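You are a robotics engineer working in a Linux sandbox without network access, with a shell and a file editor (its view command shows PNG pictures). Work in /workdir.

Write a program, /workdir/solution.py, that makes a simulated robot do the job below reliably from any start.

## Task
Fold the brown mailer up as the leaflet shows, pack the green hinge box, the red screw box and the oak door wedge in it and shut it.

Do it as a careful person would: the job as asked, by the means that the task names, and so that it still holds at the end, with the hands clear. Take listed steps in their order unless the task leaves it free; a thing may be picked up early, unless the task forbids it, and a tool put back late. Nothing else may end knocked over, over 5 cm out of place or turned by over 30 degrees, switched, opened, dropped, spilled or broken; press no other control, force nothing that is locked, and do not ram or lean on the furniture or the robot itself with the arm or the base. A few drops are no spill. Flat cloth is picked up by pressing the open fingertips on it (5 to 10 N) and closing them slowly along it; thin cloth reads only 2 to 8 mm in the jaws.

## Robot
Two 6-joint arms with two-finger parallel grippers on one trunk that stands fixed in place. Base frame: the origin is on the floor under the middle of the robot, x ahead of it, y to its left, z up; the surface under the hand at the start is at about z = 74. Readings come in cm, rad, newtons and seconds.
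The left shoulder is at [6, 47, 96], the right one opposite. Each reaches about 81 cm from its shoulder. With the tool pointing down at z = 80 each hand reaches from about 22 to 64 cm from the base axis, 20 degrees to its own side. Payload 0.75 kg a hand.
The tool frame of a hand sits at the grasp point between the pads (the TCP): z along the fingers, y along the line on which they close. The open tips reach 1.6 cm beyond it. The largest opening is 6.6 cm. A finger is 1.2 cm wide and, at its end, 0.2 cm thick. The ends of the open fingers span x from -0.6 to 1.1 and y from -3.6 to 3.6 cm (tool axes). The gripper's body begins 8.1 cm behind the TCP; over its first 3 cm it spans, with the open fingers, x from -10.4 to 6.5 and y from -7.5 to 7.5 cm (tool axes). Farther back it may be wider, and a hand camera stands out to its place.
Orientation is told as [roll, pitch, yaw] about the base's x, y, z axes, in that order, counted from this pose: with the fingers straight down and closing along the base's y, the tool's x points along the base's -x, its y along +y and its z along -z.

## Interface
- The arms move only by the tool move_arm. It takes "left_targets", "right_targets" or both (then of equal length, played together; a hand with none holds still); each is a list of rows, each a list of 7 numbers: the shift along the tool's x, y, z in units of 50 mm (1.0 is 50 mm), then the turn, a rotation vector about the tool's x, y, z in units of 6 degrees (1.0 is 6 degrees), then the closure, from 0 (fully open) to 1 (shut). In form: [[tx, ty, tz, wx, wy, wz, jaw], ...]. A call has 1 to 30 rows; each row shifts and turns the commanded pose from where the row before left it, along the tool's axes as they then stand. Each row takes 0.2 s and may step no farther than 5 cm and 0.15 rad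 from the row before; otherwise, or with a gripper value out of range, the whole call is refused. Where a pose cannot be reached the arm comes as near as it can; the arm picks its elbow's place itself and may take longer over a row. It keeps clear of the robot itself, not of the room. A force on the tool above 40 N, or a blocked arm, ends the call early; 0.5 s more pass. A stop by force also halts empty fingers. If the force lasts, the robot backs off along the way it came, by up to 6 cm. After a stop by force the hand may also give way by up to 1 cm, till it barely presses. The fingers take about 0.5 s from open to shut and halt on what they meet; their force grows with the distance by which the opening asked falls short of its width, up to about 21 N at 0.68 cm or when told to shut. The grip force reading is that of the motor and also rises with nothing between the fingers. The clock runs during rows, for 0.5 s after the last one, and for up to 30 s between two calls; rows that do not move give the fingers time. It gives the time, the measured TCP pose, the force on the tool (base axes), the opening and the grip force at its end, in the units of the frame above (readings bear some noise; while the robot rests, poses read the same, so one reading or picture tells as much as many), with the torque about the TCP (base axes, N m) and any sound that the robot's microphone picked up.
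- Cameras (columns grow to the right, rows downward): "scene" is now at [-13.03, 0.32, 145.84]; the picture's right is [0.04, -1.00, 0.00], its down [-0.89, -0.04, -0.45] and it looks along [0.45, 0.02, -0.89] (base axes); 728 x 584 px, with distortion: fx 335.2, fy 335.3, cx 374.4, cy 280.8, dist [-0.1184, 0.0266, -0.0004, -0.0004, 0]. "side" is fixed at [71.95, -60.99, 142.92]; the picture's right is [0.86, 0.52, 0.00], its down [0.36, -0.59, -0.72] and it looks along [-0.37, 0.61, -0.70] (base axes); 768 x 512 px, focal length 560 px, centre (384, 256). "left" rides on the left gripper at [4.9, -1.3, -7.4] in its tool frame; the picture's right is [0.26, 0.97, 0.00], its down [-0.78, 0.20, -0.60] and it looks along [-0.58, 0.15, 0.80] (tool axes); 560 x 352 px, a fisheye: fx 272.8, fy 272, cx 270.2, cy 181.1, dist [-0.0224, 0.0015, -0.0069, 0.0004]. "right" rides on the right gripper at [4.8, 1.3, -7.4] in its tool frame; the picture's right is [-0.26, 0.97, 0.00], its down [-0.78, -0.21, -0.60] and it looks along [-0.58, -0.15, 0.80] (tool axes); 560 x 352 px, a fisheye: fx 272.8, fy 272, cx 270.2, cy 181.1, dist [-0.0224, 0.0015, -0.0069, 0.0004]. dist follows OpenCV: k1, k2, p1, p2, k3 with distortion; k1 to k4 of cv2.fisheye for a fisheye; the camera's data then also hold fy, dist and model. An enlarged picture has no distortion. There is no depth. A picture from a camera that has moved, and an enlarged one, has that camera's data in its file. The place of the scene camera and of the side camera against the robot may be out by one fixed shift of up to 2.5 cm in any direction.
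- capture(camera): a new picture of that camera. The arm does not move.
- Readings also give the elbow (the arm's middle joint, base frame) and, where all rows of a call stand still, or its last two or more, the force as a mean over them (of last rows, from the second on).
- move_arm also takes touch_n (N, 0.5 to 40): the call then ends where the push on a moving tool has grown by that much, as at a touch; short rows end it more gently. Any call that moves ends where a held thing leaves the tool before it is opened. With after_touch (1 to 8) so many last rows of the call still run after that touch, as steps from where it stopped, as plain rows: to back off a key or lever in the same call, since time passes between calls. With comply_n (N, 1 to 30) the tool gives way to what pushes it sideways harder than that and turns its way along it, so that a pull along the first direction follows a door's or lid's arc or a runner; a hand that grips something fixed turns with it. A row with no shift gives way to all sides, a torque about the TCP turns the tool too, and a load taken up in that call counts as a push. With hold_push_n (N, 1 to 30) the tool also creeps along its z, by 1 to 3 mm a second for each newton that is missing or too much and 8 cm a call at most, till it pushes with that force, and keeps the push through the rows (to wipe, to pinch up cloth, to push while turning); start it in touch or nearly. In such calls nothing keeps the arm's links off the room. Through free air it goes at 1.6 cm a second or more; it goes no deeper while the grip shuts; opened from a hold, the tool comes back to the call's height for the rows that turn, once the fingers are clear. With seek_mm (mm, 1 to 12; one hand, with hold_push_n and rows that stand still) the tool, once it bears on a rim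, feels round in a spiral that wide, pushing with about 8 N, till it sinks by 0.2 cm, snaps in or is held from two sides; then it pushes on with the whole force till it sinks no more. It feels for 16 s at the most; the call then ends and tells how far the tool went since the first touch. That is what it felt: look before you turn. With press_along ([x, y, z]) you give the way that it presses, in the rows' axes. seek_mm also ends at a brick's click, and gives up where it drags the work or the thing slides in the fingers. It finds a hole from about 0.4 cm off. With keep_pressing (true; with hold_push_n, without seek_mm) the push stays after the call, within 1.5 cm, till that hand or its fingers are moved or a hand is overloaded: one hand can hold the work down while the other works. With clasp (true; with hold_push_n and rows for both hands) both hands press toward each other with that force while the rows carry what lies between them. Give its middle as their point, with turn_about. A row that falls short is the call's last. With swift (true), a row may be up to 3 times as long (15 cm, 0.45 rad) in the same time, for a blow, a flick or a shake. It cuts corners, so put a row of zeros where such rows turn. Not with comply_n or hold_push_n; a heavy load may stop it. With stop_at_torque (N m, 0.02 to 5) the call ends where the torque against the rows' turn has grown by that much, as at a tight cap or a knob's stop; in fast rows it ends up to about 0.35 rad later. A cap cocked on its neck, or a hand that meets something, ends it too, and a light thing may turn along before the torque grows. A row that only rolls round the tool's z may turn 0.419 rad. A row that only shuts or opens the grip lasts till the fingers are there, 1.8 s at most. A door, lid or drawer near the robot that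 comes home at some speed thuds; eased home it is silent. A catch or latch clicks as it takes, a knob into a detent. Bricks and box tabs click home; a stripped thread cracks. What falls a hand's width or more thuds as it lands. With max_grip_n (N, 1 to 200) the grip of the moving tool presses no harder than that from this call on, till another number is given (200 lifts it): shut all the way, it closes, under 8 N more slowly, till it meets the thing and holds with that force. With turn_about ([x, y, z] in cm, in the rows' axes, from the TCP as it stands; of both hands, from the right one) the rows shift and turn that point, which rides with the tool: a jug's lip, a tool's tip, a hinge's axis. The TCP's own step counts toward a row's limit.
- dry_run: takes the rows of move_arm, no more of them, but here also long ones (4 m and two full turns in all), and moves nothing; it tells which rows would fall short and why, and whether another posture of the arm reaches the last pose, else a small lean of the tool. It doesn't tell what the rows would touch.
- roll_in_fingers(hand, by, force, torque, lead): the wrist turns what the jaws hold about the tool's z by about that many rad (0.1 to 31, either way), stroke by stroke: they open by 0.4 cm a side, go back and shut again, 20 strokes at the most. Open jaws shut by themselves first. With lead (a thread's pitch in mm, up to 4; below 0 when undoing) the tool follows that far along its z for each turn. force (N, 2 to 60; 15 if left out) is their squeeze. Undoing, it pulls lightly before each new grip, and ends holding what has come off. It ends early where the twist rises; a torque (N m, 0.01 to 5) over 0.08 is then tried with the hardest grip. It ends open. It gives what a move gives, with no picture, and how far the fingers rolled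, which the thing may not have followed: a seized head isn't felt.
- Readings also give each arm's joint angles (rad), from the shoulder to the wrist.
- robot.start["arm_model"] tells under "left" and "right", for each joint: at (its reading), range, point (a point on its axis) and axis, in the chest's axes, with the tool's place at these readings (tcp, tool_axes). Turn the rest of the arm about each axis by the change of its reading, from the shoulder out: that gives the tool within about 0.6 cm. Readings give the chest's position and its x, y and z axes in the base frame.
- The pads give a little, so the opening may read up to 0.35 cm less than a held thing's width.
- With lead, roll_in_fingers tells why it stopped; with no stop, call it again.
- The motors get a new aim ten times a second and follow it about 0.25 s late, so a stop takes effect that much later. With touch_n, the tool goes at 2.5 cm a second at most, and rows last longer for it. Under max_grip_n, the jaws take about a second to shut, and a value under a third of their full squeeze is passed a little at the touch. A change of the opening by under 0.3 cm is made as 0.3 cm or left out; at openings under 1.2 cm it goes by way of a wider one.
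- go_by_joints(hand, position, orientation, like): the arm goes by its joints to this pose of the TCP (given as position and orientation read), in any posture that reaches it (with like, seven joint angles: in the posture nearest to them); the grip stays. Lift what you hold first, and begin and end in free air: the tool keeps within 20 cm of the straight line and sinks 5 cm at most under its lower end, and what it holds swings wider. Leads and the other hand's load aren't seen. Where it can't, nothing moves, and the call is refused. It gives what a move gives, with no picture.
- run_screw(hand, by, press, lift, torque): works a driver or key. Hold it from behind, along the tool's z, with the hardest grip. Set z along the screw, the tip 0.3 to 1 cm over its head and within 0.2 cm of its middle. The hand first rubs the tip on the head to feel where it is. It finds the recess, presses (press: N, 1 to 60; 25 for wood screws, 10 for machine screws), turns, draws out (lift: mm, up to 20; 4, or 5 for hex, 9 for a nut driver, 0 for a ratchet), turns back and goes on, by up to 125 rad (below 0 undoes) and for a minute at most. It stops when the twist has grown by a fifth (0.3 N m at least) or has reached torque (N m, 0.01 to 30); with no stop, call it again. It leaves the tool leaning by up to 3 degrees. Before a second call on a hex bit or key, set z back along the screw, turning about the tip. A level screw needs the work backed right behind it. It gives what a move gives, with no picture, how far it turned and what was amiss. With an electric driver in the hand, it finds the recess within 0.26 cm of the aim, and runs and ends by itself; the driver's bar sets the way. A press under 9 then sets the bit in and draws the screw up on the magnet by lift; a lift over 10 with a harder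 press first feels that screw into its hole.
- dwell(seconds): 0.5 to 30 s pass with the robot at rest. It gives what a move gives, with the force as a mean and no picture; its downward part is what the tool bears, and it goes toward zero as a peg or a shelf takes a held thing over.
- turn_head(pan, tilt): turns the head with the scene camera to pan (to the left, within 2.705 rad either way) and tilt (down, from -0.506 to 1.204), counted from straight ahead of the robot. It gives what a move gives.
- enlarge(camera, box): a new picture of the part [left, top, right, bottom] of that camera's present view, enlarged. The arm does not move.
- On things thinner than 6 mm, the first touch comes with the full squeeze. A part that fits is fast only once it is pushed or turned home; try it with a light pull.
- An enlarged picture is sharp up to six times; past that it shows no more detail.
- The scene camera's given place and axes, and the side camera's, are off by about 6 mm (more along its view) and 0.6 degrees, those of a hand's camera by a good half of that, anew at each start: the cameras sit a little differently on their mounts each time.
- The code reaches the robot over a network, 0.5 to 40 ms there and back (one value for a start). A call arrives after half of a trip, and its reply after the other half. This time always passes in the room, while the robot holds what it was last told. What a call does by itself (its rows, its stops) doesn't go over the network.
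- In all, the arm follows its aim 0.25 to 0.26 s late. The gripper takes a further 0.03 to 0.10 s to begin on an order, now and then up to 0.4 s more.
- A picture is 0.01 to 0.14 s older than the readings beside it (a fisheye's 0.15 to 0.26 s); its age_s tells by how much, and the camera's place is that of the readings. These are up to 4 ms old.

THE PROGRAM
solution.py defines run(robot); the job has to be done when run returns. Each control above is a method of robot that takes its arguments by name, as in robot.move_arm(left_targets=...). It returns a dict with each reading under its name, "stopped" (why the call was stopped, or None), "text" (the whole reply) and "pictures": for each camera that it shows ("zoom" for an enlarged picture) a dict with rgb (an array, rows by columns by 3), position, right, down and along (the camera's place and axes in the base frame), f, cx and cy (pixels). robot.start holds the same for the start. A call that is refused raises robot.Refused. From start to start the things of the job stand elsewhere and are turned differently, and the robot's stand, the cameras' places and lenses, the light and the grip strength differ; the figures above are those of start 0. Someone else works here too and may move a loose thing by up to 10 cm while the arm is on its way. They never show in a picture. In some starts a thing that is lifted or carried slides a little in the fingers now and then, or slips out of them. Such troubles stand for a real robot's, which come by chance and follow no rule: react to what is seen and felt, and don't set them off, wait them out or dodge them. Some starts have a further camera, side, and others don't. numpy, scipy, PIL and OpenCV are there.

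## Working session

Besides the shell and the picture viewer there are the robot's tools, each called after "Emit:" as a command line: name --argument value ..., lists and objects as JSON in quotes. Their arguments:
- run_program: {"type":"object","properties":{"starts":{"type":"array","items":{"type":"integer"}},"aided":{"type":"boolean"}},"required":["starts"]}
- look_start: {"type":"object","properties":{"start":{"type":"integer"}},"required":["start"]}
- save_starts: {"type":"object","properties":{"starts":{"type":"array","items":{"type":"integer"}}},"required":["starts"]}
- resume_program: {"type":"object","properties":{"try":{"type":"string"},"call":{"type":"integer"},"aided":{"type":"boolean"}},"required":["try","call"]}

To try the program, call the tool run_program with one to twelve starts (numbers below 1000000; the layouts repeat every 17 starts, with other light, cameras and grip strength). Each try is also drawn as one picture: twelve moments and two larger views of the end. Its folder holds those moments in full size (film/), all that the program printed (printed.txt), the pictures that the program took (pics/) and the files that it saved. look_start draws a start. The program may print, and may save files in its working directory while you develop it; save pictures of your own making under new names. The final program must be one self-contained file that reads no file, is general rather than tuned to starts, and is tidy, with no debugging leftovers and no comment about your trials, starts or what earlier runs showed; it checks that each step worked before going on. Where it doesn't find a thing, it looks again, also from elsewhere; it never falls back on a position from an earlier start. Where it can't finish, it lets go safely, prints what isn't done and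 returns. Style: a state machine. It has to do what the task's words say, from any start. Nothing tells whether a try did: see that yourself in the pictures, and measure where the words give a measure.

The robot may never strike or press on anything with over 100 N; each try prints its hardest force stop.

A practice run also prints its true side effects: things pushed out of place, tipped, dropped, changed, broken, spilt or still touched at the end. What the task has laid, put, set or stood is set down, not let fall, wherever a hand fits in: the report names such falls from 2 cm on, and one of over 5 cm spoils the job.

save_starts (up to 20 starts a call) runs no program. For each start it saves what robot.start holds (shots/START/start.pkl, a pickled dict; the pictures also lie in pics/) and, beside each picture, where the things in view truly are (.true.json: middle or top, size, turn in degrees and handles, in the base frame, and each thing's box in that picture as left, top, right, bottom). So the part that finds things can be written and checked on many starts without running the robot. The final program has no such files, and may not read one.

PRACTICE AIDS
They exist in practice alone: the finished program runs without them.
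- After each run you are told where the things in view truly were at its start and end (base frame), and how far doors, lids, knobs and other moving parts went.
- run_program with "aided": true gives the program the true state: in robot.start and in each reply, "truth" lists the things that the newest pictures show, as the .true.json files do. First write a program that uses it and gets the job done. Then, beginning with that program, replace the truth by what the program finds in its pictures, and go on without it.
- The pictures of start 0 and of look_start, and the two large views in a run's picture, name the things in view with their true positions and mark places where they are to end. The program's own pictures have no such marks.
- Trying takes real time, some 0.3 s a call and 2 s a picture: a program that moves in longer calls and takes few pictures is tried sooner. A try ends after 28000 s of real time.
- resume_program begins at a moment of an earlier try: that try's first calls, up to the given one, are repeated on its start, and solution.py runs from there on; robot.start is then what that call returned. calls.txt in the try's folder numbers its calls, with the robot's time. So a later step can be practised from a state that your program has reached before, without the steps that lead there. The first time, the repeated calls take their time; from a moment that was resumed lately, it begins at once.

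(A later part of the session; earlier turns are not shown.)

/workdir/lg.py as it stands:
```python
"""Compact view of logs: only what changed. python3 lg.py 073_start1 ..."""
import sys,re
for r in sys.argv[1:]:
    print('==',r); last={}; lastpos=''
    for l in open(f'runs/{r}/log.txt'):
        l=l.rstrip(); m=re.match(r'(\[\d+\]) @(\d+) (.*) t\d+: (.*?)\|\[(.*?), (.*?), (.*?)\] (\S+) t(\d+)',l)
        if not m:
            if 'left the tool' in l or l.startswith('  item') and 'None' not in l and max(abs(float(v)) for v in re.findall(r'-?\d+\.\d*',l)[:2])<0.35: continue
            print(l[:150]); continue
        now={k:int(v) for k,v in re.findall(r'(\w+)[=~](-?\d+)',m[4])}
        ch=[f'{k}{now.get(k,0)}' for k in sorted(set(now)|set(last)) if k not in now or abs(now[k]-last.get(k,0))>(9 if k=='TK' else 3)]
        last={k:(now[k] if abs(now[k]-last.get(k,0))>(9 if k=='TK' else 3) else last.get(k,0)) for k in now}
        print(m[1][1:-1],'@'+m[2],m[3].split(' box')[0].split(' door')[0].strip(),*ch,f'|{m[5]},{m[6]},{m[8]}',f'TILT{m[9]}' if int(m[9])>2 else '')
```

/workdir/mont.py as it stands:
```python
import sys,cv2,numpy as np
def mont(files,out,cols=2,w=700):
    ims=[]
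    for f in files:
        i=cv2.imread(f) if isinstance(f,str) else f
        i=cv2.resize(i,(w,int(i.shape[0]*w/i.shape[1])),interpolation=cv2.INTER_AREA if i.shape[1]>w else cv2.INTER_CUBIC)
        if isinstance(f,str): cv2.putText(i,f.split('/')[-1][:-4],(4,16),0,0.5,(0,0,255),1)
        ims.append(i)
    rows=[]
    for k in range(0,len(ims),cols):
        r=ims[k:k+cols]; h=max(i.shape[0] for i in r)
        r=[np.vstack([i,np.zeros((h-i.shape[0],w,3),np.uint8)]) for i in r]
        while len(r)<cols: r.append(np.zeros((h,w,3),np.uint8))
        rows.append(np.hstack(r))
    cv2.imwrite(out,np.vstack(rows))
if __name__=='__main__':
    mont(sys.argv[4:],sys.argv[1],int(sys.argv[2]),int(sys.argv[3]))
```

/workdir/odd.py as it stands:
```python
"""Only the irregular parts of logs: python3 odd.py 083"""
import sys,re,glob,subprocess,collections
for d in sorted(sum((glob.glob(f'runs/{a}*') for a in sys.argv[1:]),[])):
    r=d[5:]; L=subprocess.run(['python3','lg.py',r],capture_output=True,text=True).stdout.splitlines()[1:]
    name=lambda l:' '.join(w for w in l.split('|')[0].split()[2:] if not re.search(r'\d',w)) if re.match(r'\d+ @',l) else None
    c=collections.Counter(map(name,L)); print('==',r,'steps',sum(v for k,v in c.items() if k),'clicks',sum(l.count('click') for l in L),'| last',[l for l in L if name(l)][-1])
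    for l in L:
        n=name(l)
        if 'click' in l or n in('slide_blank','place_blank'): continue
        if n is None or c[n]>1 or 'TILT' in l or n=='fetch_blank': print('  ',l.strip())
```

```bash
cd /workdir && cat src/p2_card.py src/p3_room.py
```

```text
# --------------------------------------------------------------------------
# The mailer
# --------------------------------------------------------------------------

CARD = 0.3
FLOOR_X, FLOOR_Y = 9.58, 5.65
EAR_X, RIDGE_X, INNER_X, STRIP_X = 9.23, 15.89, 16.57, 22.7
LID_Y, TUCK_Y, END_Y = 11.94, 22.9, 28.8
WING_X, WING_END = 8.43, 13.84
WALL = 6.28

# A panel of the flat blank: the panel it hangs on, a point and the axis of its crease, and its outline.
Panel = namedtuple("Panel", "parent point axis outline")


def make_panels():
    def flip(outline, x, y):
        return [(u * x, v * y) for u, v in outline]

    def whole(half):
        return half + flip(half, -1, 1)[::-1]

    ear = [(EAR_X, 6.03), (14.2, 6.03), (14.47, 6.33), (14.47, 10.23), (12.0, 11.62), (EAR_X, 11.83)]
    wing = [(WING_X, 12.26), (9.7, 12.45), (11.1, 13.35), (12.42, 14.82), (WING_END, 16.75), (WING_END, 20.36),
            (WING_X, 22.42)]
    inner = [(INNER_X, 5.42), (STRIP_X, 5.17), (STRIP_X, 4.03), (22.95, 3.9), (22.95, 2.03), (STRIP_X, 1.9)]
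    panels = {
        "floor": (None, (0, 0), (0, 0), whole([(FLOOR_X, -FLOOR_Y), (FLOOR_X, FLOOR_Y)])),
        "front wall": ("floor", (0, -FLOOR_Y), (-1, 0),
                       whole([(EAR_X, -FLOOR_Y), (EAR_X, -12.05), (1.06, -12.05), (0.86, -11.4), (0.4, -11.04)])),
        "back wall": ("floor", (0, FLOOR_Y), (1, 0), whole([(EAR_X, FLOOR_Y), (EAR_X, LID_Y)])),
        "lid": ("back wall", (0, LID_Y), (1, 0), whole([(WING_X, LID_Y), (WING_X, TUCK_Y)])),
        "tuck flap": ("lid", (0, TUCK_Y), (1, 0),
                      whole([(8.0, TUCK_Y), (8.0, 26.75), (7.75, 27.75), (7.0, 28.5), (6.0, END_Y)])),
    }
    for hand, s in SIGN.items():
        for name, parent, x, outline in (
                ("front ear", "front wall", EAR_X, flip(ear, 1, -1)),
                ("back ear", "back wall", EAR_X, ear),
                ("lid wing", "lid", WING_X, wing),
                ("outer wall", "floor", FLOOR_X, [(FLOOR_X, -5.83), (RIDGE_X, -5.83), (RIDGE_X, 5.83), (FLOOR_X, 5.83)]),
                ("wall top", f"{hand} outer wall", RIDGE_X,
                 [(RIDGE_X, -5.43), (INNER_X, -5.42), (INNER_X, 5.42), (RIDGE_X, 5.43)]),
                ("inner wall", f"{hand} wall top", INNER_X, inner + flip(inner, 1, -1)[::-1])):
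            panels[f"{hand} {name}"] = (parent, (s * x, 0), (0, -s), flip(outline, s, 1))
    return {name: Panel(parent, vec(*point, CARD / 2), vec(*axis, 0), np.c_[outline, np.full(len(outline), CARD / 2)])
            for name, (parent, point, axis, outline) in panels.items()}


PANELS = make_panels()


@lru_cache(4096)
def hinged(name, angle):
    """The turn and shift of a panel that is folded by an angle."""
    fold = rot(PANELS[name].axis * np.radians(angle))
    return fold, PANELS[name].point - fold @ PANELS[name].point


class Spot(namedtuple("Spot", "tip axes gap finger push", defaults=(0.0, None, NO_PUSH))):
    """Where the fingertips are to be in a thing's frame, written for the right hand.

    With finger (a direction) the tip is that of the finger on that side, else the middle between both.
    """

    def moved(self, x, y, z):
        return self._replace(tip=self.tip + vec(x, y, z))

    def at_height(self, z):
        return self._replace(tip=vec(*self.tip[:2], z))

    def backed(self, distance):
        return self._replace(tip=self.tip - distance * self.axes[:, 2])

    def pushing(self, x, y, z):
        return self._replace(push=vec(x, y, z))

    def opened(self, gap):
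        return self._replace(gap=gap)


class Place:
    """A frame on the table."""

    def __init__(self, x, y, yaw):
        self.x, self.y, self.yaw = x, y, yaw
        self.origin, self.axes = vec(x, y, TABLE_Z), about_z(yaw)

    def near(self, other, distance, turn):
        return np.linalg.norm(self.origin - other.origin) < distance and abs(wrap(self.yaw - other.yaw)) < turn

    def way(self, spot, hand=RIGHT):
        """The way point for a spot, which is mirrored for the left hand."""
        side = 0 if spot.finger is None else np.sign(spot.axes[:, 1] @ spot.finger)
        tcp = spot.tip - spot.axes @ vec(0, side * spot.gap / 2, TIP)
        turn = self.axes * [SIGN[hand], 1, 1]
        return Way(self.origin + turn @ tcp, turn @ spot.axes * [1, SIGN[hand], 1], spot.gap, turn @ spot.push)

    def spot(self, arm, finger=None, measured=False):
        """The spot that an arm was sent to, or at which it is measured."""
        (p, R), gap = (arm.pose(), arm.width) if measured else (arm.pose(arm.q), arm.gap)
        back = (self.axes * [SIGN[arm.name], 1, 1]).T
        axes = back @ R * [1, SIGN[arm.name], 1]
        side = 0 if finger is None else np.sign(axes[:, 1] @ finger)
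        return Spot(back @ (p - self.origin) + axes @ vec(0, side * gap / 2, TIP), axes, arm.gap, finger)


class Mailer(Place):
    """Where the mailer lies and how far its creases are folded."""

    def __init__(self, x, y, yaw, folds=None):
        super().__init__(x, y, yaw)
        self.folds = {name: 0.0 for name in PANELS if name != "floor"} | dict(folds or {})

    def folded(self, folds):
        return Mailer(self.x, self.y, self.yaw, self.folds | folds)

    def moved_to(self, place):
        return Mailer(place.x, place.y, place.yaw, self.folds)

    def frames(self):
        """For each panel, the turn and shift that take it from the flat blank to the base frame."""
        return dict(zip(PANELS, zip(*self.placing)))

    @cached_property
    def placing(self):
        """The same as two arrays."""
        out = {"floor": (self.axes, self.origin)}
        for name, angle in self.folds.items():
            (turn, shift), (fold, step) = out[PANELS[name].parent], hinged(name, angle)
            out[name] = turn @ fold, shift + turn @ step
        return tuple(map(np.array, zip(*out.values())))

    def outlines(self):
        return {name: PANELS[name].outline @ turn.T + shift for name, (turn, shift) in self.frames().items()}

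    def lid_angle(self):
        """The lid's angle from the table behind the box: 90 upright, 180 shut."""
        return self.folds["back wall"] + self.folds["lid"]

    def side_flat(self, hand):
        """Whether a side lies too flat for a finger to get under its end."""
        return 2 * self.folds[f"{hand} outer wall"] + self.roll(hand) < 7

    def rolled(self, hand):
        return self.folds[f"{hand} outer wall"] > 78 and self.roll(hand) > 120

    def roll(self, hand):
        """How far an inner wall is turned from its outer wall: 180 when rolled over."""
        return self.folds[f"{hand} wall top"] + self.folds[f"{hand} inner wall"]


def on_panel(name, folds, x, y, under=0.0):
    """Where a point of the flat blank comes to in the mailer's frame, and how its panel is turned."""
    turn, shift = Mailer(0, 0, 0, folds).frames()[name]
    return turn @ vec(x, y, CARD / 2 - under) + shift - TABLE_Z * UP, turn
# --------------------------------------------------------------------------
# Keeping clear
# --------------------------------------------------------------------------

DECK_X, DECK_Z = 17.5, 83.0   # front edge and top of the robot's own deck
LEAFLET_LEAN = 30
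MARGIN = 1.8
LEAST_WIDTH = 0.8             # jaws that shut further than this hold none of the things


def block(xs, ys, zs):
    """Points all through a box, no more than about 2.5 cm apart."""
    grids = np.meshgrid(*(np.linspace(a, b, int((b - a) / 2.6) + 2) for a, b in (xs, ys, zs)))
    return np.stack(grids, -1).reshape(-1, 3)


def finger_points():
    back = np.linspace(0, 8.6, 6)
    spans = np.interp(back, [0, 6.8, 8.6], [-0.5, -2.7, -2]), np.interp(back, [0, 5.1, 6.6, 8.6], [0.6, 1.6, 2.8, 1.8])
    faces = np.interp(back, [0, 8.1], [0, 0.65]), np.interp(back, [0, 5, 7.1], [0.15, 2.3, 2.55])
    return np.vstack([np.c_[x, y, TIP - back] for x in spans for y in faces])


FINGER = finger_points()
GRIPPER = {hand: np.vstack([block((-1.8, 1.8), (-7.5, 7.5), (-9.8, -7)),
                            block((3.8, 6.1), (1.3 * s - 1.2, 1.3 * s + 1.2), (-8.7, -6.7)),
                            block((-10.4, -6), (-2.1, 2.1), (-13.7, -9.2)),
                            block((-6, -3.5), (-1.2, 1.2), (-13, -10.5)),
                            block((-2.5, 3.5), (-3, 3), (-22, -11))]) for hand, s in SIGN.items()}
LOAD = block((-4.6, 4.6), (-2.1, 2.1), (0, 2.1)) @ about_y(16)
FOREARM = block((-1.2, 1.2), (-1.2, 1.2), (-1.2, 1.2)) * 2


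def arm_points(arm, q, gap):
    """Points on the fingers, what they hold, the gripper and the forearm."""
    p, R, _, joints = arm.chain(q)
    loaded = arm.gap == 0 and arm.width > LEAST_WIDTH
    finger = FINGER + [0, (arm.width if loaded else gap) / 2, 0]
    tool = np.vstack([finger, finger * [1, -1, 1], GRIPPER[arm.name], LOAD if loaded else finger]) @ R.T + p
    return np.vstack([tool, *(FOREARM + spot for spot in np.linspace(joints[2], joints[4], 8))]) + arm.shift


def deck_distance(points):
    ahead, above = points[:, 0] - DECK_X, points[:, 2] - DECK_Z
    return np.where((ahead > 0) & (above > 0), np.hypot(ahead, above), np.maximum(ahead, above)).min()


def panel_distance(points, outline):
    """The least distance of points from a panel, both as in the flat blank."""
    low, high = outline.min(0) - 3, outline.max(0) + 3
    points = points[((points > low) & (points < high)).all(1)]
    polygon = outline[:, :2].astype(np.float32)
    return min((np.hypot(min(0, cv2.pointPolygonTest(polygon, (x, y), True)), z - CARD / 2)
                for x, y, z in points.tolist()), default=3)


class Room:
    """What the arms have to keep clear of, and ways round it."""

    def __init__(self, body):
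        self.body = body
        self.mailer = None
        self.leaflet_x = 60.0
        self.floor = TABLE_Z + 1.0

    def clearance(self, points, panels, other):
        gaps = [deck_distance(points),
                points[:, 2].min() - self.floor,
                ((self.leaflet_x - points[:, 0]) * cos(LEAFLET_LEAN) + (points[:, 2] - TABLE_Z) * sin(LEAFLET_LEAN)).min(),
                other.query(points, distance_upper_bound=6)[0].min() - 1]
        gaps += [panel_distance((points - shift) @ turn, outline) for turn, shift, outline in panels]
        return np.minimum(gaps, MARGIN)

    def route(self, hand, goal, other_posture):
        """Postures that lead a hand to a way point through free air, or None."""
        arm, other = self.body.arms[hand], self.body.arms[OTHER[hand]]
        other = cKDTree(arm_points(other, other_posture, other.gap))
        panels = [(turn, shift, PANELS[name].outline) for name, (turn, shift) in self.mailer.frames().items()
                  if turn[2, 2] < 0.99 or abs(shift[2] - TABLE_Z) > 0.5] if self.mailer else []
        gap = max(arm.gap, goal.gap)

        def room_at(q):
            return self.clearance(arm_points(arm, q, gap), panels, other)

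        nodes = [arm.q, arm.posture(goal), arm.posture(parked(hand))]
        if nodes[1] is None:
            raise Trouble(f"the {hand} arm has no posture for the next step")
        outward = vec(0, -SIGN[hand], 0)
        for q in nodes[:2]:
            p, R = arm.pose(q)
            for shift in (-7 * R[:, 2], vec(0, 0, 7), vec(0, 0, 7) + 8 * outward, vec(0, 0, 4) + 16 * outward,
                          vec(-4, 0, 14), vec(-4, 0, 14) + 14 * outward):
                nodes.append(arm.solve(Way(p + shift, R, gap, NO_PUSH), q))
        nodes = [q for q in nodes if q is not None]
        rooms = [room_at(q) for q in nodes]
        tips = [arm.pose(q)[0] for q in nodes]

        def length(i, j):
            return np.linalg.norm(tips[i] - tips[j]) + 14 * np.abs(nodes[i] - nodes[j]).max()

        def free(i, j):
            least = np.minimum(rooms[i] if i < 2 else MARGIN, rooms[j] if j < 2 else MARGIN)
            least = least - np.clip(least / 4, 0.02, 0.3)
            return all((room_at(q) >= least).all()
                       for q in np.linspace(nodes[j], nodes[i], int(length(i, j) / 2) + 2)[:-1])

        queue, reached = [(0, [0])], set()
        while queue:
            cost, path = heapq.heappop(queue)
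            if path[-1] in reached or len(path) > 1 and not free(*path[-2:]):
                continue
            if path[-1] == 1:
                return [nodes[k] for k in path[1:]]
            reached.add(path[-1])
            for k in set(range(len(nodes))) - reached:
                heapq.heappush(queue, (cost + length(path[-1], k) + 3, path + [k]))
        return None

    def travel(self, goals):
        """Bring hands to way points through free air: together where that is safe, else in turn."""
        arms = self.body.arms
        for order in (list(goals), list(goals)[::-1]):
            postures, routes = {hand: arms[hand].q for hand in HANDS}, {}
            for hand in order:
                routes[hand] = self.route(hand, goals[hand], postures[OTHER[hand]])
                if routes[hand] is None:
                    break
                postures[hand] = routes[hand][-1]
            else:
                paths = {hand: arms[hand].swing(routes[hand], goals[hand].gap) for hand in order}
                for turn in [order] if self.apart(paths) else [[hand] for hand in order]:
                    self.body.play({hand: paths[hand] for hand in turn})
                return
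        raise Trouble(f"no free way for the {' and '.join(goals)} hand")

    def apart(self, paths):
        """Whether two paths can be played at the same time."""
        for k in range(max(map(len, paths.values())) if len(paths) > 1 else 0):
            left, right = (arm_points(self.body.arms[hand], *paths[hand][min(k, len(paths[hand]) - 1)][:2])
                           for hand in HANDS)
            if cKDTree(left).query(right)[0].min() < 3:
                return False
        return True


def parked(hand, tcp=(33, 36, 93)):
    return Way(tcp * vec(1, -SIGN[hand], 1), aim(0, 90), FULL_GAP, NO_PUSH)
```

```bash
cd /workdir && cat src/p4_eyes.py src/p4b_folds.py src/p5_calibrate.py
```

```text
# --------------------------------------------------------------------------
# Pictures
# --------------------------------------------------------------------------

class Camera:
    """A camera's place, its axes (as columns: right, down, along) and its lens."""

    def __init__(self, picture, place=None, axes=None):
        self.picture = picture
        self.place = np.array(picture["position"], float) if place is None else place
        self.axes = np.array([picture[key] for key in ("right", "down", "along")], float).T if axes is None else axes

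    def moved(self, change):
        """The same camera, shifted (cm) and turned (a rotation vector in degrees)."""
        return Camera(self.picture, self.place + change[:3], rot(np.radians(change[3:6])) @ self.axes)

    def project(self, points):
        lens = self.picture
        x, y, z = ((np.reshape(points, (-1, 3)) - self.place) @ self.axes).T
        if lens.get("model") == "fisheye":
            radius = np.hypot(x, y) + 1e-9
            angle = np.minimum(np.arctan2(radius, z), 1.5)
            scale = angle * np.polyval([*lens["dist"][::-1], 1], angle ** 2) / radius
            x, y = x * scale, y * scale
        else:
            k1, k2, p1, p2, k3 = lens.get("dist", np.zeros(5))
            x, y = x / np.maximum(z, 1), y / np.maximum(z, 1)
            square = np.minimum(x * x + y * y, 4)
            scale = np.polyval([k3, k2, k1, 1], square)
            x, y = (x * scale + 2 * p1 * x * y + p2 * (square + 2 * x * x),
                    y * scale + 2 * p2 * x * y + p1 * (square + 2 * y * y))
        return np.c_[lens["f"] * x + lens["cx"], lens.get("fy", lens["f"]) * y + lens["cy"]]


def sample(image, pixels):
    """Values of a picture at pixels between its own; zero outside it."""
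    return map_coordinates(image, [pixels[..., 1], pixels[..., 0]], order=1, output=np.float32)


def touching(mask, seeds):
    """The connected parts of a mask that hold a seed."""
    labels = cv2.connectedComponents(mask.astype(np.uint8))[1]
    return np.isin(labels, labels[mask & seeds])


class Colours:
    """Which pixels of a picture show card, bare table, or the green or red of a box."""

    def __init__(self, rgb):
        smooth = cv2.GaussianBlur(rgb.astype(np.float32), (0, 0), 0.8)
        logs = np.log(smooth + 6)
        light, warmth, redness = logs.mean(2), logs[..., 0] - logs[..., 2], logs[..., 0] - logs[..., 1]
        top = np.percentile(light, 95)
        plain = (light > top - 0.3) & (warmth < np.median(warmth[light >= top]) + 0.15)
        light, warmth, redness = light - top, warmth - np.median(warmth[plain]), redness - np.median(redness[plain])
        self.light, self.warmth, self.blue = light, warmth, smooth[..., 2]
        self.red = touching((redness > 0.12) & (redness > 0.72 * warmth) & (light > -2.2), redness > 0.42)
        self.green = touching((redness < -0.06) & (light > np.interp(redness, [-0.3, -0.06], [-2.2, -0.9])), redness < -0.22)
        self.card = (warmth > 0.19) & (redness > 0.03) & (light > -2.2) & ~self.red
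        self.table = (warmth < 0.19) & (warmth > np.minimum(-0.25 - 0.25 * light, -0.05)) & (np.abs(redness) < 0.12) & (light > -0.85)


# --------------------------------------------------------------------------
# Matching the mailer's model to a picture
# --------------------------------------------------------------------------

def rim(outline, step, corners):
    """Points round an outline and its direction at each."""
    points, directions = [], []
    for a, b in zip(outline, np.roll(outline, -1, 0)):
        length = np.linalg.norm(b - a)
        count = int(length / step) + corners
        parts = (np.arange(count) + (0 if corners else 0.5)) / max(count, 1)
        points += [a + (b - a) * part for part in parts]
        directions += [(b - a) / length] * count
    return np.array(points), np.array(directions)


class Marks:
    """Points fixed to the panels of the blank."""

    def __init__(self, points, panels):
        self.points, self.panels = points, panels

    def placed(self, mailer):
        turns, shifts = mailer.placing
        return np.einsum("nij,nj->ni", turns[self.panels], self.points) + shifts[self.panels]


def rim_marks(step, corners):
    rims = [rim(panel.outline, step, corners) for panel in PANELS.values()]
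    panels = np.concatenate([np.full(len(points), k) for k, (points, _) in enumerate(rims)])
    return Marks(np.vstack([points for points, _ in rims]), panels), np.vstack([way for _, way in rims])


CORNERS, _ = rim_marks(3.0, True)
EDGE_POINTS, EDGE_WAYS = rim_marks(0.45, False)
FACES = vec(0, 0, -CARD / 2), vec(0, 0, CARD / 2)


def silhouette(camera, mailer, shape, shrink=1, layers=(0,)):
    """The pixels that the mailer covers in a picture shrunk by a factor."""
    mask = np.zeros(shape, np.uint8)
    ends = np.flatnonzero(np.diff(CORNERS.panels)) + 1
    for layer in layers:
        pixels = camera.project(Marks(CORNERS.points + layer, CORNERS.panels).placed(mailer))
        for polygon in np.split(np.round(((pixels + 0.5) / shrink - 0.5) * 16).astype(np.int32), ends):
            cv2.fillPoly(mask, [polygon], 1, shift=4)
    return mask


def climb(score, x, steps, halvings=2):
    """Improve x by ever finer steps: one for each of its values, or rows of them."""
    best, steps = score(x), np.array(np.diag(steps) if np.ndim(steps) == 1 else steps, float)
    for _ in range(halvings + 1):
        for _ in range(12):
            before = best
            for step in (*steps, *-steps):
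                tried = score(x + step)
                if tried > best:
                    best, x = tried, x + step
            if best == before:
                break
        steps /= 2
    return x


class Match:
    """Fits a model to the card in one picture.

    A model is a function from a vector of unknowns to a camera and a mailer.
    """

    def __init__(self, picture, shrink=3):
        colours = Colours(picture["rgb"])
        self.card, self.table = colours.card.astype(np.float32), colours.table.astype(np.float32)
        self.blue, self.light = colours.blue, colours.light
        self.shrink = shrink
        self.evidence = cv2.resize(self.card - self.table, None, fx=1 / shrink, fy=1 / shrink, interpolation=cv2.INTER_AREA)

    def overlap(self, camera, mailer):
        """Pixels of card less pixels of table where the mailer should be."""
        return float((self.evidence * silhouette(camera, mailer, self.evidence.shape, self.shrink)).sum())

    def contour(self, camera, mailer):
        """Marks on the border of the mailer's silhouette, their pixels and the outward direction there."""
        mask = silhouette(camera, mailer, self.card.shape, layers=(0, *FACES))
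        mask = cv2.morphologyEx(mask, cv2.MORPH_CLOSE, np.ones((5, 5), np.uint8))
        points, panels = EDGE_POINTS.points, EDGE_POINTS.panels
        low, high, ahead = (camera.project(Marks(points + shift, panels).placed(mailer))
                            for shift in (*FACES, FACES[0] + 0.1 * EDGE_WAYS))
        normal = (ahead - low) @ [[0, 1], [-1, 0]]
        normal /= np.linalg.norm(normal, axis=1, keepdims=True) + 1e-9
        normal = np.vstack([normal, -normal])
        low, high, points, panels = (np.concatenate([part, part]) for part in (low, high, points, panels))
        upper = (((high - low) * normal).sum(1) > 0)[:, None]
        pixels = np.where(upper, high, low)
        inside, near, far = (sample(mask, pixels + reach * normal) for reach in (-2, 2.5, 6))
        keep = (inside > 0.5) & (near < 0.5) & (far < 0.5)
        return Marks((points + np.where(upper, FACES[1], FACES[0]))[keep], panels[keep]), pixels[keep], normal[keep]

    def edges(self, pixels, normal, reach):
        """How far along each normal card gives way to table, and whether it does."""
        offsets = np.arange(-reach - 5, reach + 6)
        lines = pixels[:, None] + normal[:, None] * offsets[:, None]
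        card, table, blue = (sample(image, lines) for image in (self.card, self.table, self.blue))
        count = 2 * reach + 1
        sides = sum(card[:, k:k + count] for k in range(4)) * sum(table[:, k:k + count] for k in range(7, 11)) / 16
        rise = blue[:, 2:] - blue[:, :-2]
        score = (sides > 0.45) * rise[:, 4:4 + count] / (1 + (offsets[5:-5] / reach) ** 2)
        rows, best = np.arange(len(score)), score.argmax(1)
        before, peak, after = (rise[rows, best + k] for k in (3, 4, 5))
        fraction = np.clip(0.5 * (before - after) / np.minimum(before - 2 * peak + after, -1e-6), -1, 1)
        return best - reach + fraction, score[rows, best] > 5

    def misses(self, model, x, reach):
        """A function of the unknowns: by how many pixels the contour misses the edges that lie near it at x."""
        marks, pixels, normal = self.contour(*model(x))
        distance, found = self.edges(pixels, normal, reach)
        marks, normal = Marks(marks.points[found], marks.panels[found]), normal[found]
        edge = pixels[found] + normal * distance[found, None]

        def at(trial):
            camera, mailer = model(trial)
            miss = ((camera.project(marks.placed(mailer)) - edge) * normal).sum(1)
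            return miss / np.sqrt(1 + np.abs(miss) * 4 / reach)

        return at

    def agreement(self, camera, mailer):
        """How many marks of the contour lie on an edge, and how many lie in plain card or table."""
        _, pixels, normal = self.contour(camera, mailer)
        distance, found = self.edges(pixels, normal, 3)
        hit = found & (np.abs(distance) < 2.5)
        wrong = (sample(self.card, pixels + 4 * normal) > 0.5) | (sample(self.table, pixels - 4 * normal) > 0.5)
        return int(hit.sum()), int((wrong & ~hit).sum())


def refine(models, x, spread, reaches, guess=None):
    """Bring contours onto edges, for a model to each match; gives the unknowns and their covariance.

    They are taken to lie within about spread of the guess, or of where they start.
    """
    guess = x if guess is None else guess
    for reach in reaches:
        misses = [match.misses(model, x, reach) for match, model in models.items()]
        result = least_squares(lambda trial: np.concatenate([(trial - guess) / spread, *(at(trial) for at in misses)]),
                               x, x_scale=spread, max_nfev=6)
        x = result.x
    return x, np.linalg.inv(result.jac.T @ result.jac)
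# --------------------------------------------------------------------------
# Seeing how the mailer is folded
# --------------------------------------------------------------------------

CELL = 0.4          # the size of the cells in which pictures are judged
BEARINGS = 6        # how many directions of an edge are told apart
FLAT_CORNER, FLAT_SCALE = vec(-24, -13), 10


def line_marks():
    """Points on the cut edges and the creases, and points a little further along them."""
    marks, ways = rim_marks(0.38, False)
    keep = np.ones(len(ways), bool)
    for panel in list(PANELS.values())[1:]:
        on_crease = np.linalg.norm(np.cross(marks.points - panel.point, panel.axis), axis=1) < 0.05
        keep &= ~(on_crease & (marks.panels == list(PANELS).index(panel.parent)))
    return (Marks((marks.points + ahead * ways)[keep], marks.panels[keep]) for ahead in (0, 0.1))


def flat_map():
    """The number of the panel at each point of the flat blank."""
    numbers = np.full((43 * FLAT_SCALE, 48 * FLAT_SCALE), 255, np.uint8)
    for k, panel in enumerate(PANELS.values()):
        cv2.fillPoly(numbers, [((panel.outline[:, :2] - FLAT_CORNER) * FLAT_SCALE).astype(np.int32)], k)
    return numbers


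LINES, LINES_AHEAD = line_marks()
FLAT_MAP = flat_map()


def in_sight(points, eye, mailer):
    """Which points no panel hides from an eye."""
    turns, shifts = mailer.placing
    flat = (np.vstack([points, eye]) - shifts[:, None]) @ turns - vec(*FLAT_CORNER, CARD / 2)
    panel, point = np.nonzero(flat[:, :-1, 2] * np.sign(flat[:, -1:, 2]) < -0.1)
    far, near = flat[panel, point], flat[panel, -1]
    crossing = (far + (near - far) * (far[:, 2] / (far[:, 2] - near[:, 2]))[:, None])[:, :2] * FLAT_SCALE
    x, y = np.clip(crossing, 0, np.subtract(FLAT_MAP.shape[::-1], 1)).astype(int).T
    return np.bincount(point[FLAT_MAP[y, x] == panel], minlength=len(points)) == 0


class View(Match):
    """A picture of the mailer that also shows its edges where card lies before card."""

    def __init__(self, camera, mailer):
        super().__init__(camera.picture, CELL * camera.picture["f"] / np.linalg.norm(camera.place - mailer.origin - 3 * UP))
        self.camera = camera
        rows, columns = self.evidence.shape
        light = cv2.resize(self.light, (3 * columns, 3 * rows), interpolation=cv2.INTER_AREA)
        dx, dy = (cv2.Sobel(light, -1, *order) / 8 for order in ((1, 0), (0, 1)))
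        self.lines = []
        for angle in np.arange(BEARINGS) * 180 / BEARINGS:
            across = np.abs(dy * cos(angle) - dx * sin(angle)) - 0.7 * np.abs(dx * cos(angle) + dy * sin(angle))
            self.lines.append(cv2.dilate(np.clip(across / 0.05, 0, 1), np.ones((3, 3)))[1::3, 1::3])
        self.lines = np.array(self.lines) - 0.4

    def outline(self, mailer):
        """Cells with an edge less cells without one, where the mailer's edges should show."""
        points = LINES.placed(mailer)
        seen = in_sight(points, self.camera.place, mailer)
        here, ahead = self.camera.project(points[seen]), self.camera.project(LINES_AHEAD.placed(mailer)[seen])
        bearing = np.round(np.arctan2(*(ahead - here).T[::-1]) / np.pi * BEARINGS) % BEARINGS
        cells = np.c_[bearing, (here[:, ::-1] + 0.5) // self.shrink].astype(int)
        cells = cells[((cells >= 0) & (cells < self.lines.shape)).all(1)]
        return self.lines.ravel()[np.unique(np.ravel_multi_index(cells.T, self.lines.shape))].sum()

    def score(self, mailer):
        return self.overlap(self.camera, mailer) + 2 * self.outline(mailer)


# The folds that are searched together, and the angles tried for each; a side's two upper creases bend alike.
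SEARCHES = [{"back wall": range(0, 101, 12), "lid": range(-24, 97, 12)}, {"front wall": range(0, 101, 10)},
            *({f"{hand} outer wall": range(0, 91, 15), f"{hand} inner wall": range(0, 91, 10)} for hand in HANDS),
            *({f"{hand} {panel}": range(-40, 141, 10)} for hand in HANDS for panel in ("front ear", "back ear", "lid wing")),
            {"tuck flap": range(-20, 121, 10)}]
FOLDS = [name for search in SEARCHES for name in search]
STEPS = np.diag([0.5, 0.5, 2] + [6.0] * len(FOLDS))


def mailer_of(x):
    folds = dict(zip(FOLDS, x[3:]))
    return Mailer(*x[:3], folds | {f"{hand} wall top": folds[f"{hand} inner wall"] for hand in HANDS})


def unknowns_of(mailer):
    folds = mailer.folds | {f"{hand} inner wall": mailer.roll(hand) / 2 for hand in HANDS}
    return vec(mailer.x, mailer.y, mailer.yaw, *(folds[name] for name in FOLDS))


def polish(views, x, looseness):
    """Unknowns brought onto the edges of the silhouette, the folds being more or less loose."""
    models = {view: lambda trial, view=view: (view.camera, mailer_of(trial)) for view in views}
    return refine(models, x, STEPS.diagonal() * np.r_[1, 1, 1, looseness], (12, 7, 4))[0]


def fit_place(view, mailer):
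    """The mailer moved to where a view shows it."""
    x = climb(lambda trial: view.score(mailer_of(trial)), unknowns_of(mailer), STEPS[:3] * 8, 4)
    return mailer.moved_to(Place(*polish([view], x, np.full(len(FOLDS), 0.15))[:3]))


def fit_mailer(views, expected, fixed):
    """The mailer that best explains some views; fixed folds, and those they don't show, stay as expected."""
    def score(trial):
        mailer = mailer_of(trial)
        return sum(view.score(mailer) for view in views) - 1.2 * np.minimum(np.abs(trial - guess)[3:], 40).sum()

    guess, free = unknowns_of(expected), ~np.isin(FOLDS, fixed)
    x = climb(score, guess, STEPS[:3] * 8)
    for _ in range(3):
        start = x
        for search in SEARCHES:
            names = [name for name in search if name not in fixed]
            angles = list(itertools.product(*(search[name] for name in names)))
            trials = np.tile(x, (len(angles), 1))
            trials[:, [3 + FOLDS.index(name) for name in names]] = angles
            x = max(x, *trials, key=score)
        x = climb(score, x, STEPS[np.r_[True, True, True, free]], 1)
        fine = polish(views, x, np.where(free, 1, 0.001))
        x = fine if score(fine) > score(x) - 300 else x
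        as_expected = np.abs(x - start)[3:].max() < 13 and np.abs(x - guess)[:2].max() < 0.7
        if as_expected or score(x) < score(start) + 50:
            break
    return mailer_of(x)
# --------------------------------------------------------------------------
# Calibration against the flat blank
# --------------------------------------------------------------------------

# Fingertips and aim, much as the hands stand later at their work.
CALIBRATION_VIEWS = [
    ((0, -15, 13.5), (60, 90, -45)), ((9, -4, 6.5), (270, 70, -135)), ((12.5, 2, 6.5), (210, 50, -135)),
    ((14, 8.5, 7.5), (150, 35, 135)), ((24.5, -1.5, 7.5), (240, 35, 90)), ((24, -7, 7.5), (210, 35, 90)),
    ((29, -6, 9), (180, 70, 0)), ((1.5, 2, 6.5), (150, 70, -135)), ((11, -10.5, 16), (120, 35, 135)),
    ((4, 10.5, 7.5), (90, 35, 135)), ((5, 11, 6.5), (90, 50, -135)), ((15.5, 0, 6.5), (30, 50, -135))]
# How far off an arm may be: joints (degrees), camera mount (cm, degrees) and base (cm).
ARM_SPREAD = np.r_[[3] * 6, [0.25] * 3, [0.35] * 3, [0.15] * 3]

Shot = namedtuple("Shot", "arm q pose picture")


def place_camera(match, camera, mailer, turns, spread, reaches):
    """The camera moved so that it sees the mailer where the picture shows it, with the move and its covariance."""
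    def model(change):
        return camera.moved(change), mailer

    def overlap(change):
        return match.overlap(*model(change))

    change = np.zeros(6)
    if len(turns):
        change = max((vec(0, 0, 0, *turn) for turn in itertools.product(turns, repeat=3)), key=overlap)
        change = climb(overlap, change, (0.6, 0.6, 0.6, 1.5, 1.5, 1.5))
    change, covariance = refine({match: model}, change, spread, reaches, np.zeros(6))
    return camera.moved(change), change, covariance


def hand_camera(shot, errors):
    """Where a hand's camera truly is, given the arm's errors."""
    told, (p, R) = Camera(shot.picture), shot.pose
    place, axes = R.T @ (told.place - p), R.T @ told.axes
    p, R = shot.arm.chain(shot.q + np.radians(errors[:6]))[:2]
    return Camera(shot.picture, p + errors[12:] + R @ (place + errors[6:9]), R @ rot(np.radians(errors[9:12])) @ axes)


def fit_arms(shots, blank):
    """Each arm's errors and the blank's true place, from pictures that the hands took of it."""
    def unpack(x):
        return dict(zip(HANDS, x[3:].reshape(2, -1))), Mailer(*(vec(blank.x, blank.y, blank.yaw) + x[:3]))

    spread = np.r_[2, 2, 1.5, ARM_SPREAD, ARM_SPREAD]
    x, matches = np.zeros(len(spread)), [Match(shot.picture, shrink=4) for shot in shots]
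    for turns, doubt, reaches in ((range(-12, 13, 4), (4, 8), (16, 10, 6, 4, 3)), ((), (1, 1.5), (8, 5, 3))):
        (errors, seen), views = unpack(x), []
        for shot, match in zip(shots, matches):
            camera, _, covariance = place_camera(match, hand_camera(shot, errors[shot.arm.name]), seen, turns,
                                                 np.repeat(doubt, 3), reaches)
            hits, wrong = match.agreement(camera, seen)
            if hits > 40 and wrong < 0.3 * hits:
                weight = np.linalg.inv(2 * covariance + np.diag(np.repeat([0.04, 0.12], 3) ** 2))
                views.append((shot, camera, np.linalg.cholesky(weight).T))

        def misses(trial):
            errors, mailer = unpack(trial)
            back, out = seen.axes @ mailer.axes.T, [trial / spread]
            for shot, camera, weight in views:
                model = hand_camera(shot, errors[shot.arm.name])
                out.append(weight @ np.r_[back @ (model.place - mailer.origin) + seen.origin - camera.place,
                                          np.degrees(unrot(back @ model.axes @ camera.axes.T))])
            return np.concatenate(out)

        x = least_squares(misses, x, x_scale=spread, loss="soft_l1", f_scale=2, max_nfev=12).x
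    if min(sum(shot.arm.name == hand for shot, *_ in views) for hand in HANDS) < 6:
        raise Trouble("the hands' cameras did not see enough of the blank")
    return unpack(x)
```

```bash
cd /workdir && python3 odd.py 083 | cut -c1-200; ls runs/083_start25 | head -30; cat ob.py
```

```text
== 083_start18 steps 37 clicks 4 | last 36 @685 press_lid lW90 lid86 rW90 |36.3,-0.8,-91 
   cal [0.35 0.25 0.68] [-0.2 -0.   0.3 -0.9 -0.7  0.5] [ 0.6 -0.   0.5 -1.2 -2.9  0.9]
   20 @401 square_walls |39.4,0.8,-88
   25 @485 roll_sides lFE90 lI55 lO49 lT49 rBE90 rFE90 rI94 rO90 rT80 |40.2,0.9,-91
   26 @500 square_walls B91 F91 |40.2,1.1,-90
   27 @520 roll_sides lI85 lO89 lT79 lW-1 |39.1,-0.1,-89
   SIGHT [-0.06  0.11 -0.41] rW81/89
== 083_start20 steps 36 clicks 4 | last 35 @667 press_lid TK84 lid87 rW88 |36.6,-1.0,-90 
   cal [ 0.08 -0.32  0.07] [-0.8 -0.1  0.3  2.3 -0.2  0.6] [ 1.7  0.3 -0.4 -4.9  0.1 -5.6]
   18 @360 square_walls |39.2,0.4,-89
   23 @444 roll_sides lFE90 lI52 lO51 lT42 rBE90 rI93 rO89 rT75 |39.3,-0.2,-89
   24 @463 square_walls F91 |39.2,0.0,-88
   25 @484 roll_sides B91 lI94 lO90 lT72 rI75 |38.4,-0.3,-89
   pack: the jaws missed the green hinge box
   28 @526 pack green hinge lI80 rI81 |38.4,-0.3,-89
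   29 @543 pack green hinge lI90 rI90 |38.5,-0.3,-89
== 083_start24 steps 31 clicks 4 | last 30 @577 press_lid TK84 lid86 rW89 |36.4,-0.8,-90 
   cal [-0.21 -0.01 -0.51] [ 1.3  0.3 -0.4 -2.9 -0.4  0.8] [-2.  -0.1  0.3  4.   1.2 -2. ]
== 083_start25 steps 33 clicks 4 | last 32 @597 press_lid TK84 lid88 rW88 |36.7,-1.0,-91 
   cal [-0.5   0.1   0.04] [ 1.   0.1  0.1 -3.1  1.3  2.3] [-0.9 -0.4  0.5  2.3  1.3 -1.4]
   3 @112 fetch_blank |34.1,-5.3,-54
   item oak door wedge None
   pack: the oak door wedge is not under the hand
   25 @470 pack oak |39.2,-0.1,-89
   item oak door wedge None
   pack: the oak door wedge is not under the hand
   26 @484 pack oak |39.2,-0.1,-89
   27 @498 pack oak |39.2,-0.1,-89
   SIGHT [ 0.03 -0.04 -0.08] rW80/89
== 083_start26 steps 32 clicks 4 | last 31 @589 press_lid TK86 lid87 |36.8,-1.0,-91 
   cal [-0.51  0.06 -0.1 ] [ 1.   0.5 -0.4 -3.6  2.   0.1] [ 0.4 -0.   0.1 -1.2  1.8 -1.8]
== 083_start28 steps 33 clicks 4 | last 32 @619 press_lid TK84 lid86 rW89 |36.4,-0.7,-90 
   cal [0.48 0.18 0.15] [-1.1 -0.  -0.3  2.1  0.5 -2.3] [ 0.4  0.2 -0.3 -0.5 -1.6  1.3]
   16 @325 square_walls B81 |39.6,0.3,-86
   17 @345 square_walls B86 lFE83 |39.6,0.6,-85
   item green hinge box [-0.38  0.02 -0.15]
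   pack: the thing has slipped out
   26 @496 pack oak |39.1,0.1,-89
   27 @520 pack oak |39.1,0.0,-89
   SIGHT [-0.11 -0.01  0.15] rW81/89
== 083_start31 steps 32 clicks 4 | last 31 @603 press_lid TK84 lid88 rW90 |36.4,-1.2,-90 
   cal [-0.86 -0.57 -1.38] [ 2.   0.3 -0.5 -1.2 -2.  -0.2] [-1.7  0.1 -0.   1.2  5.2 -0.9]
   4 @135 fetch_blank |33.5,-5.7,-78
   SIGHT [ 0.02 -0.04 -0.38] lW95/88
   SIGHT [ 0.01 -0.07 -0.29] rW81/89
== 083_start33 steps 32 clicks 4 | last 31 @591 press_lid TK84 lW87 lid87 |36.7,-0.9,-91 
   cal [ 0.37  0.01 -0.32] [ 0.7 -0.  -0.2 -0.6 -2.  -4.6] [-0.4 -0.1  0.5 -0.2 -0.9 -1.7]
   * 170 right hand out of reach, approached as far as the arm can row 1 (row 1: the arm would meet the robot's body; short by 1.5 cm and 0.035 rad)
   raise_lid: the right hand fell short
   * 174 right hand out of reach, approached as far as the arm can row 1 (row 1: the arm would meet the robot's body; short by 2.1 cm and 0.017 rad)
   While backing off: the right hand fell short
   6 @164 raise_lid |31.6,-1.7,-87
   7 @180 raise_lid B50 lW-3 |31.4,-1.6,-85
calls.txt
ck_00.pkl
ck_01.pkl
ck_02.pkl
ck_03.pkl
ck_04.pkl
ck_05.pkl
ck_06.pkl
ck_07.pkl
ck_08.pkl
ck_09.pkl
ck_10.pkl
ck_11.pkl
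ck_12.pkl
ck_13.pkl
ck_14.pkl
ck_15.pkl
ck_16.pkl
ck_17.pkl
ck_18.pkl
ck_19.pkl
ck_20.pkl
ck_21.pkl
ck_22.pkl
ck_23.pkl
ck_24.pkl
ck_25.pkl
ck_26.pkl
ck_27.pkl
ck_28.pkl
"""Show recorded pictures: python3 ob.py out.png cols width run/obs_file:cam ..."""
from harness import *
import glob,subprocess
fs=[]
for k,a in enumerate(sys.argv[4:]):
    r,step,cam=a.split(':')
    for f in sorted(glob.glob(f'runs/{r}/obs_{int(step):02d}_*.pkl'))[::-1]:
        d=pickle.load(open(f,'rb'))
        if cam in d['cams']: open(f'v/_ob{k}.png','wb').write(d['cams'][cam][0]['rgb'].tobytes()); cv2.imwrite(f'v/_ob{k}.png',cv2.imread(f'v/_ob{k}.png')[...,::-1]); fs.append(f'v/_ob{k}.png'); break
subprocess.run(['python3','mont.py',*sys.argv[1:4],*fs])
```

```bash
cd /workdir && python3 ob.py v/a.png 2 560 083_start25:25:hand 083_start25:26:hand 083_start25:27:hand 083_start28:26:hand; grep -n "oak" runs/083_start25/log.txt | head -20
```

```text
31:  item oak door wedge None
32:pack: the oak door wedge is not under the hand
33:[25] @470 pack oak door wedge t867: B=89 lid=-22 F=89 lO=90 lI=90 rO=90 rI=90 lFE=90 lBE=90 lW=2 rFE=90 rBE=90 rW=1 TK=-0 lT=90 rT=88 |[39.2, -0.1, 0] -89 t0
34:  item oak door wedge None
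35:pack: the oak door wedge is not under the hand
36:[26] @484 pack oak door wedge t889: B=90 lid=-23 F=89 lO=90 lI=90 rO=90 rI=90 lFE=90 lBE=90 lW=2 rFE=90 rBE=90 rW=1 TK=-0 lT=90 rT=88 |[39.2, -0.1, 0] -89 t0
37:  item oak door wedge [-0.29 -0.   -0.04]
38:[27] @498 pack oak door wedge t933: B=89 lid=-22 F=89 lO=90 lI=90 rO=90 rI=90 lFE=90 lBE=90 lW=2 rFE=90 rBE=90 rW=1 TK=-0 lT=90 rT=88 |[39.2, -0.1, 0] -89 t0
```

View /workdir/v/a.png

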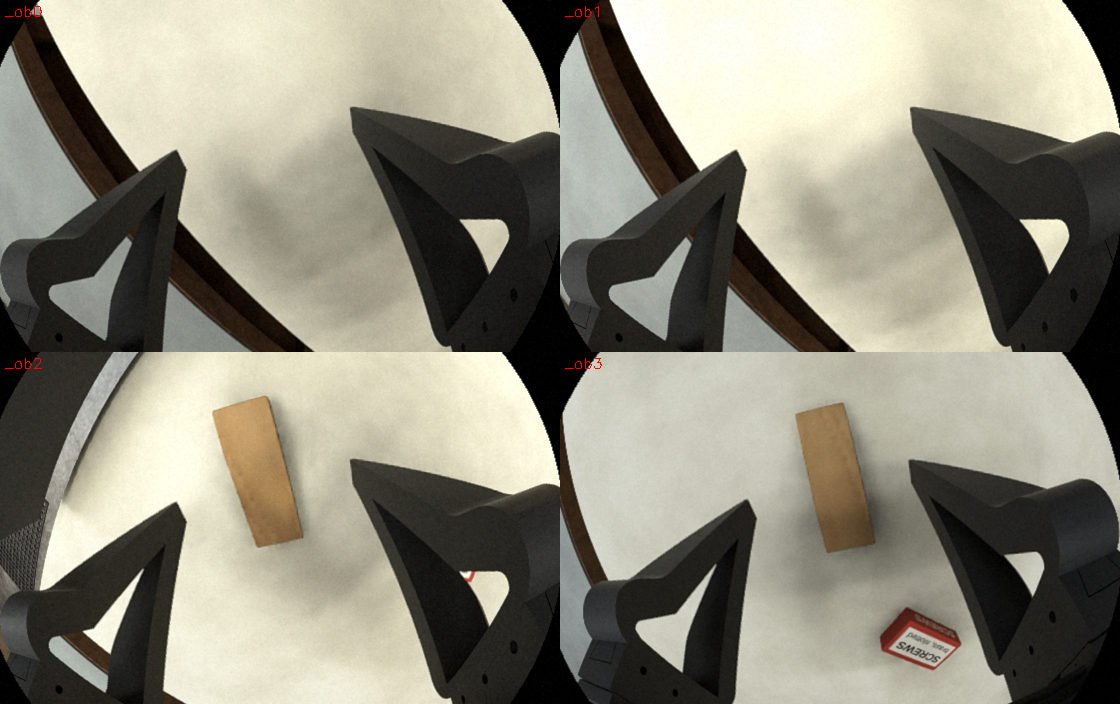

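```bash
cd /workdir && sed -n '468,500p' runs/083_start25/calls.txt | cut -c1-110; ls runs/083_start25/pics | sed -n '150,200p' | tr '\n' ' '; cat harness.py | head -60
```

```text
468 846.1 s capture
469 846.1 s capture
470 846.2 s enlarge
471 851.7 s move_arm
472 851.7 s capture
473 855.2 s move_arm
474 856.2 s dwell
475 856.3 s capture
476 857.5 s move_arm
477 858.9 s move_arm
478 860.0 s move_arm
479 861.4 s move_arm
480 866.4 s move_arm
481 867.4 s dwell
482 867.5 s capture
483 867.5 s capture
484 867.6 s enlarge
485 873.3 s move_arm
486 873.4 s capture
487 877.0 s move_arm
488 878.1 s dwell
489 878.1 s capture
490 879.4 s move_arm
491 880.8 s move_arm
492 881.9 s move_arm
493 883.3 s move_arm
494 887.9 s move_arm
495 888.9 s dwell
496 889.0 s capture
497 889.0 s capture
498 889.0 s enlarge
499 894.8 s move_arm
500 894.8 s capture
249_zoom.png 253_zoom.json 253_zoom.png 262_left.json 262_left.png 263_right.json 263_right.png 264_zoom.json 264_zoom.png 267_zoom.json 267_zoom.png 271_zoom.json 271_zoom.png 280_left.json 280_left.png 281_right.json 281_right.png 282_zoom.json 282_zoom.png 284_zoom.json 284_zoom.png 294_left.json 294_left.png 295_right.json 295_right.png 296_zoom.json 296_zoom.png 298_zoom.json 298_zoom.png 302_zoom.json 302_zoom.png 311_left.json 311_left.png 312_right.json 312_right.png 313_zoom.json 313_zoom.png 315_zoom.json 315_zoom.png 319_zoom.json 319_zoom.png 328_left.json 328_left.png 329_right.json 329_right.png 330_zoom.json 330_zoom.png 332_zoom.json 332_zoom.png 337_zoom.json 337_zoom.png """Development harness: loads src/p*.py into one namespace, counts calls, checkpoints, dry runs."""
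import glob,pickle,sys,types,os,copy
import numpy as np
S=types.ModuleType('S'); sys.modules['S']=S
for f in sorted(glob.glob('/workdir/src/p*.py')): exec(compile(open(f).read(),f,'exec'),S.__dict__)
globals().update({k:v for k,v in S.__dict__.items() if not k.startswith('__')})
np.set_printoptions(precision=2,suppress=True,linewidth=200)
OFF6={'left':np.radians([1.52,1.15,-1.28,-4.35,0.06,1.9]),'right':np.radians([0.51,-1.16,1.42,0.95,-3.31,1.96])}
SH={'left ':'l','right ':'r','outer wall':'O','inner wall':'I','wall top':'T','front ear':'FE','back ear':'BE','lid wing':'W','front wall':'F','back wall':'B','tuck flap':'TK'}
def short(n):
    for a,c in SH.items(): n=n.replace(a,c)
    return n
class Spy:
    """Wraps the robot: counts calls, keeps the truth."""
    def __init__(s,robot,n=0):
        s.r=robot; s.start=robot.start; s.n=n; s.truth={}; s.Refused=getattr(robot,'Refused',Exception); s.log=[]; s.upd(robot.start)
    def upd(s,r):
        s.last=r
        if 't' in r: s.t=r['t']
        for t in r.get('truth') or []: s.truth[t['name'].replace('brown mailer ','')]=t
        s.seen={t['name'].replace('brown mailer ','') for t in r.get('truth') or []}
    def __getattr__(s,k):
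        f=getattr(s.r,k)
        def g(**kw):
            r=f(**kw); s.n+=1; s.upd(r)
            for key in r:
                if 'sound' in key or 'hear' in key or 'reach' in key: print('   *',s.n,key,r[key])
            if 0 and any(w in r.get('text','').lower() for w in ('click','sound','thud','heard')): print('   * TEXT',[l for l in r['text'].split('\n') if any(w in l.lower() for w in ('click','sound','thud','heard'))])
            if r.get('stopped'): print('   *',s.n,r['stopped'][:90])
            return r
        return g
    def mailer(s):
        m=s.truth['brown mailer']; b=s.truth.get('back wall')
        yaw=m['yaw']
        ax=[t['axis'] for k,t in s.truth.items() if k in s.seen and k in('back wall','lid','tuck flap')]
        if ax: yaw=np.degrees(np.arctan2(ax[0][1],ax[0][0]))
        return Mailer(m['centre'][0],m['centre'][1],yaw,{k:t['now'] for k,t in s.truth.items() if 'now' in t})
    def ang(s):
        a=' '.join(f"{short(k)}{'=' if k in s.seen else '~'}{t['now']:.0f}" for k,t in sorted(s.truth.items(),key=lambda x:short(x[0])) if 'now' in t and abs(t['now'])>1.5 and not (abs(t['now']-90)<1.5 and short(k)[0] in 'lr' and short(k)[1:]!='W' and 'lid'!=k))
        m=s.truth.get('brown mailer')
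        return a+(f" |{m['centre']} {m['yaw']:.0f} t{m['tilt']}" if m else '')
# ---- clearance model
def boxpts(x,y,z,n=3):
    return np.array([(a,b,c) for a in np.linspace(*x,n) for b in np.linspace(*y,n if y[1]-y[0]<8 else 9) for c in np.linspace(*z,n)])
def grip_pts(hand,gap):
    out={}; f=[]
    zs=np.linspace(1.6,-7,13)
    for z in zs:
        xl=np.interp(-z,[-1.6,5.2,7],[-0.5,-2.7,-2]); xh=np.interp(-z,[-1.6,3.5,5,7],[0.5,1.55,2.75,1.8])
        yo=np.interp(-z,[-1.6,3.4,5.5],[0.15,2.3,2.55]); yi=np.interp(-z,[-1.6,6.5],[0,0.65])
        f+=[(x,s*(y+gap/2),z) for x in (xl,xh) for y in (yi,yo) for s in (1,-1)]
    f=np.array(f); out['tip']=f[f[:,2]>0]; out['finger']=f[f[:,2]<=0]
    out['rail']=boxpts((-1.8,1.8),(-7.5,7.5),(-9.8,-7))
    s=SIGN[hand]; out['cube']=boxpts((3.8,6.1),(1.3*s-1.2,1.3*s+1.2),(-8.7,-6.7))
    out['d405']=np.vstack([boxpts((-10.4,-6),(-2.1,2.1),(-13.7,-9.2),6),boxpts((-6,-2),(-1.5,1.5),(-13,-10.5),5)])
    out['motor']=np.vstack([boxpts((-2.2,2.8),(-3,3),(-15,-9.8)),boxpts((-2.5,3.7),(-3,3),(-22,-15),6)])
    return out
def arm_pts(arm,q,gap):
    p,R,Jm,P=arm.chain(q); out={k:v@R.T+p for k,v in grip_pts(arm.name,gap).items()}
    ring=boxpts((-2.2,2.2),(-2.2,2.2),(-2.2,2.2),2)
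```

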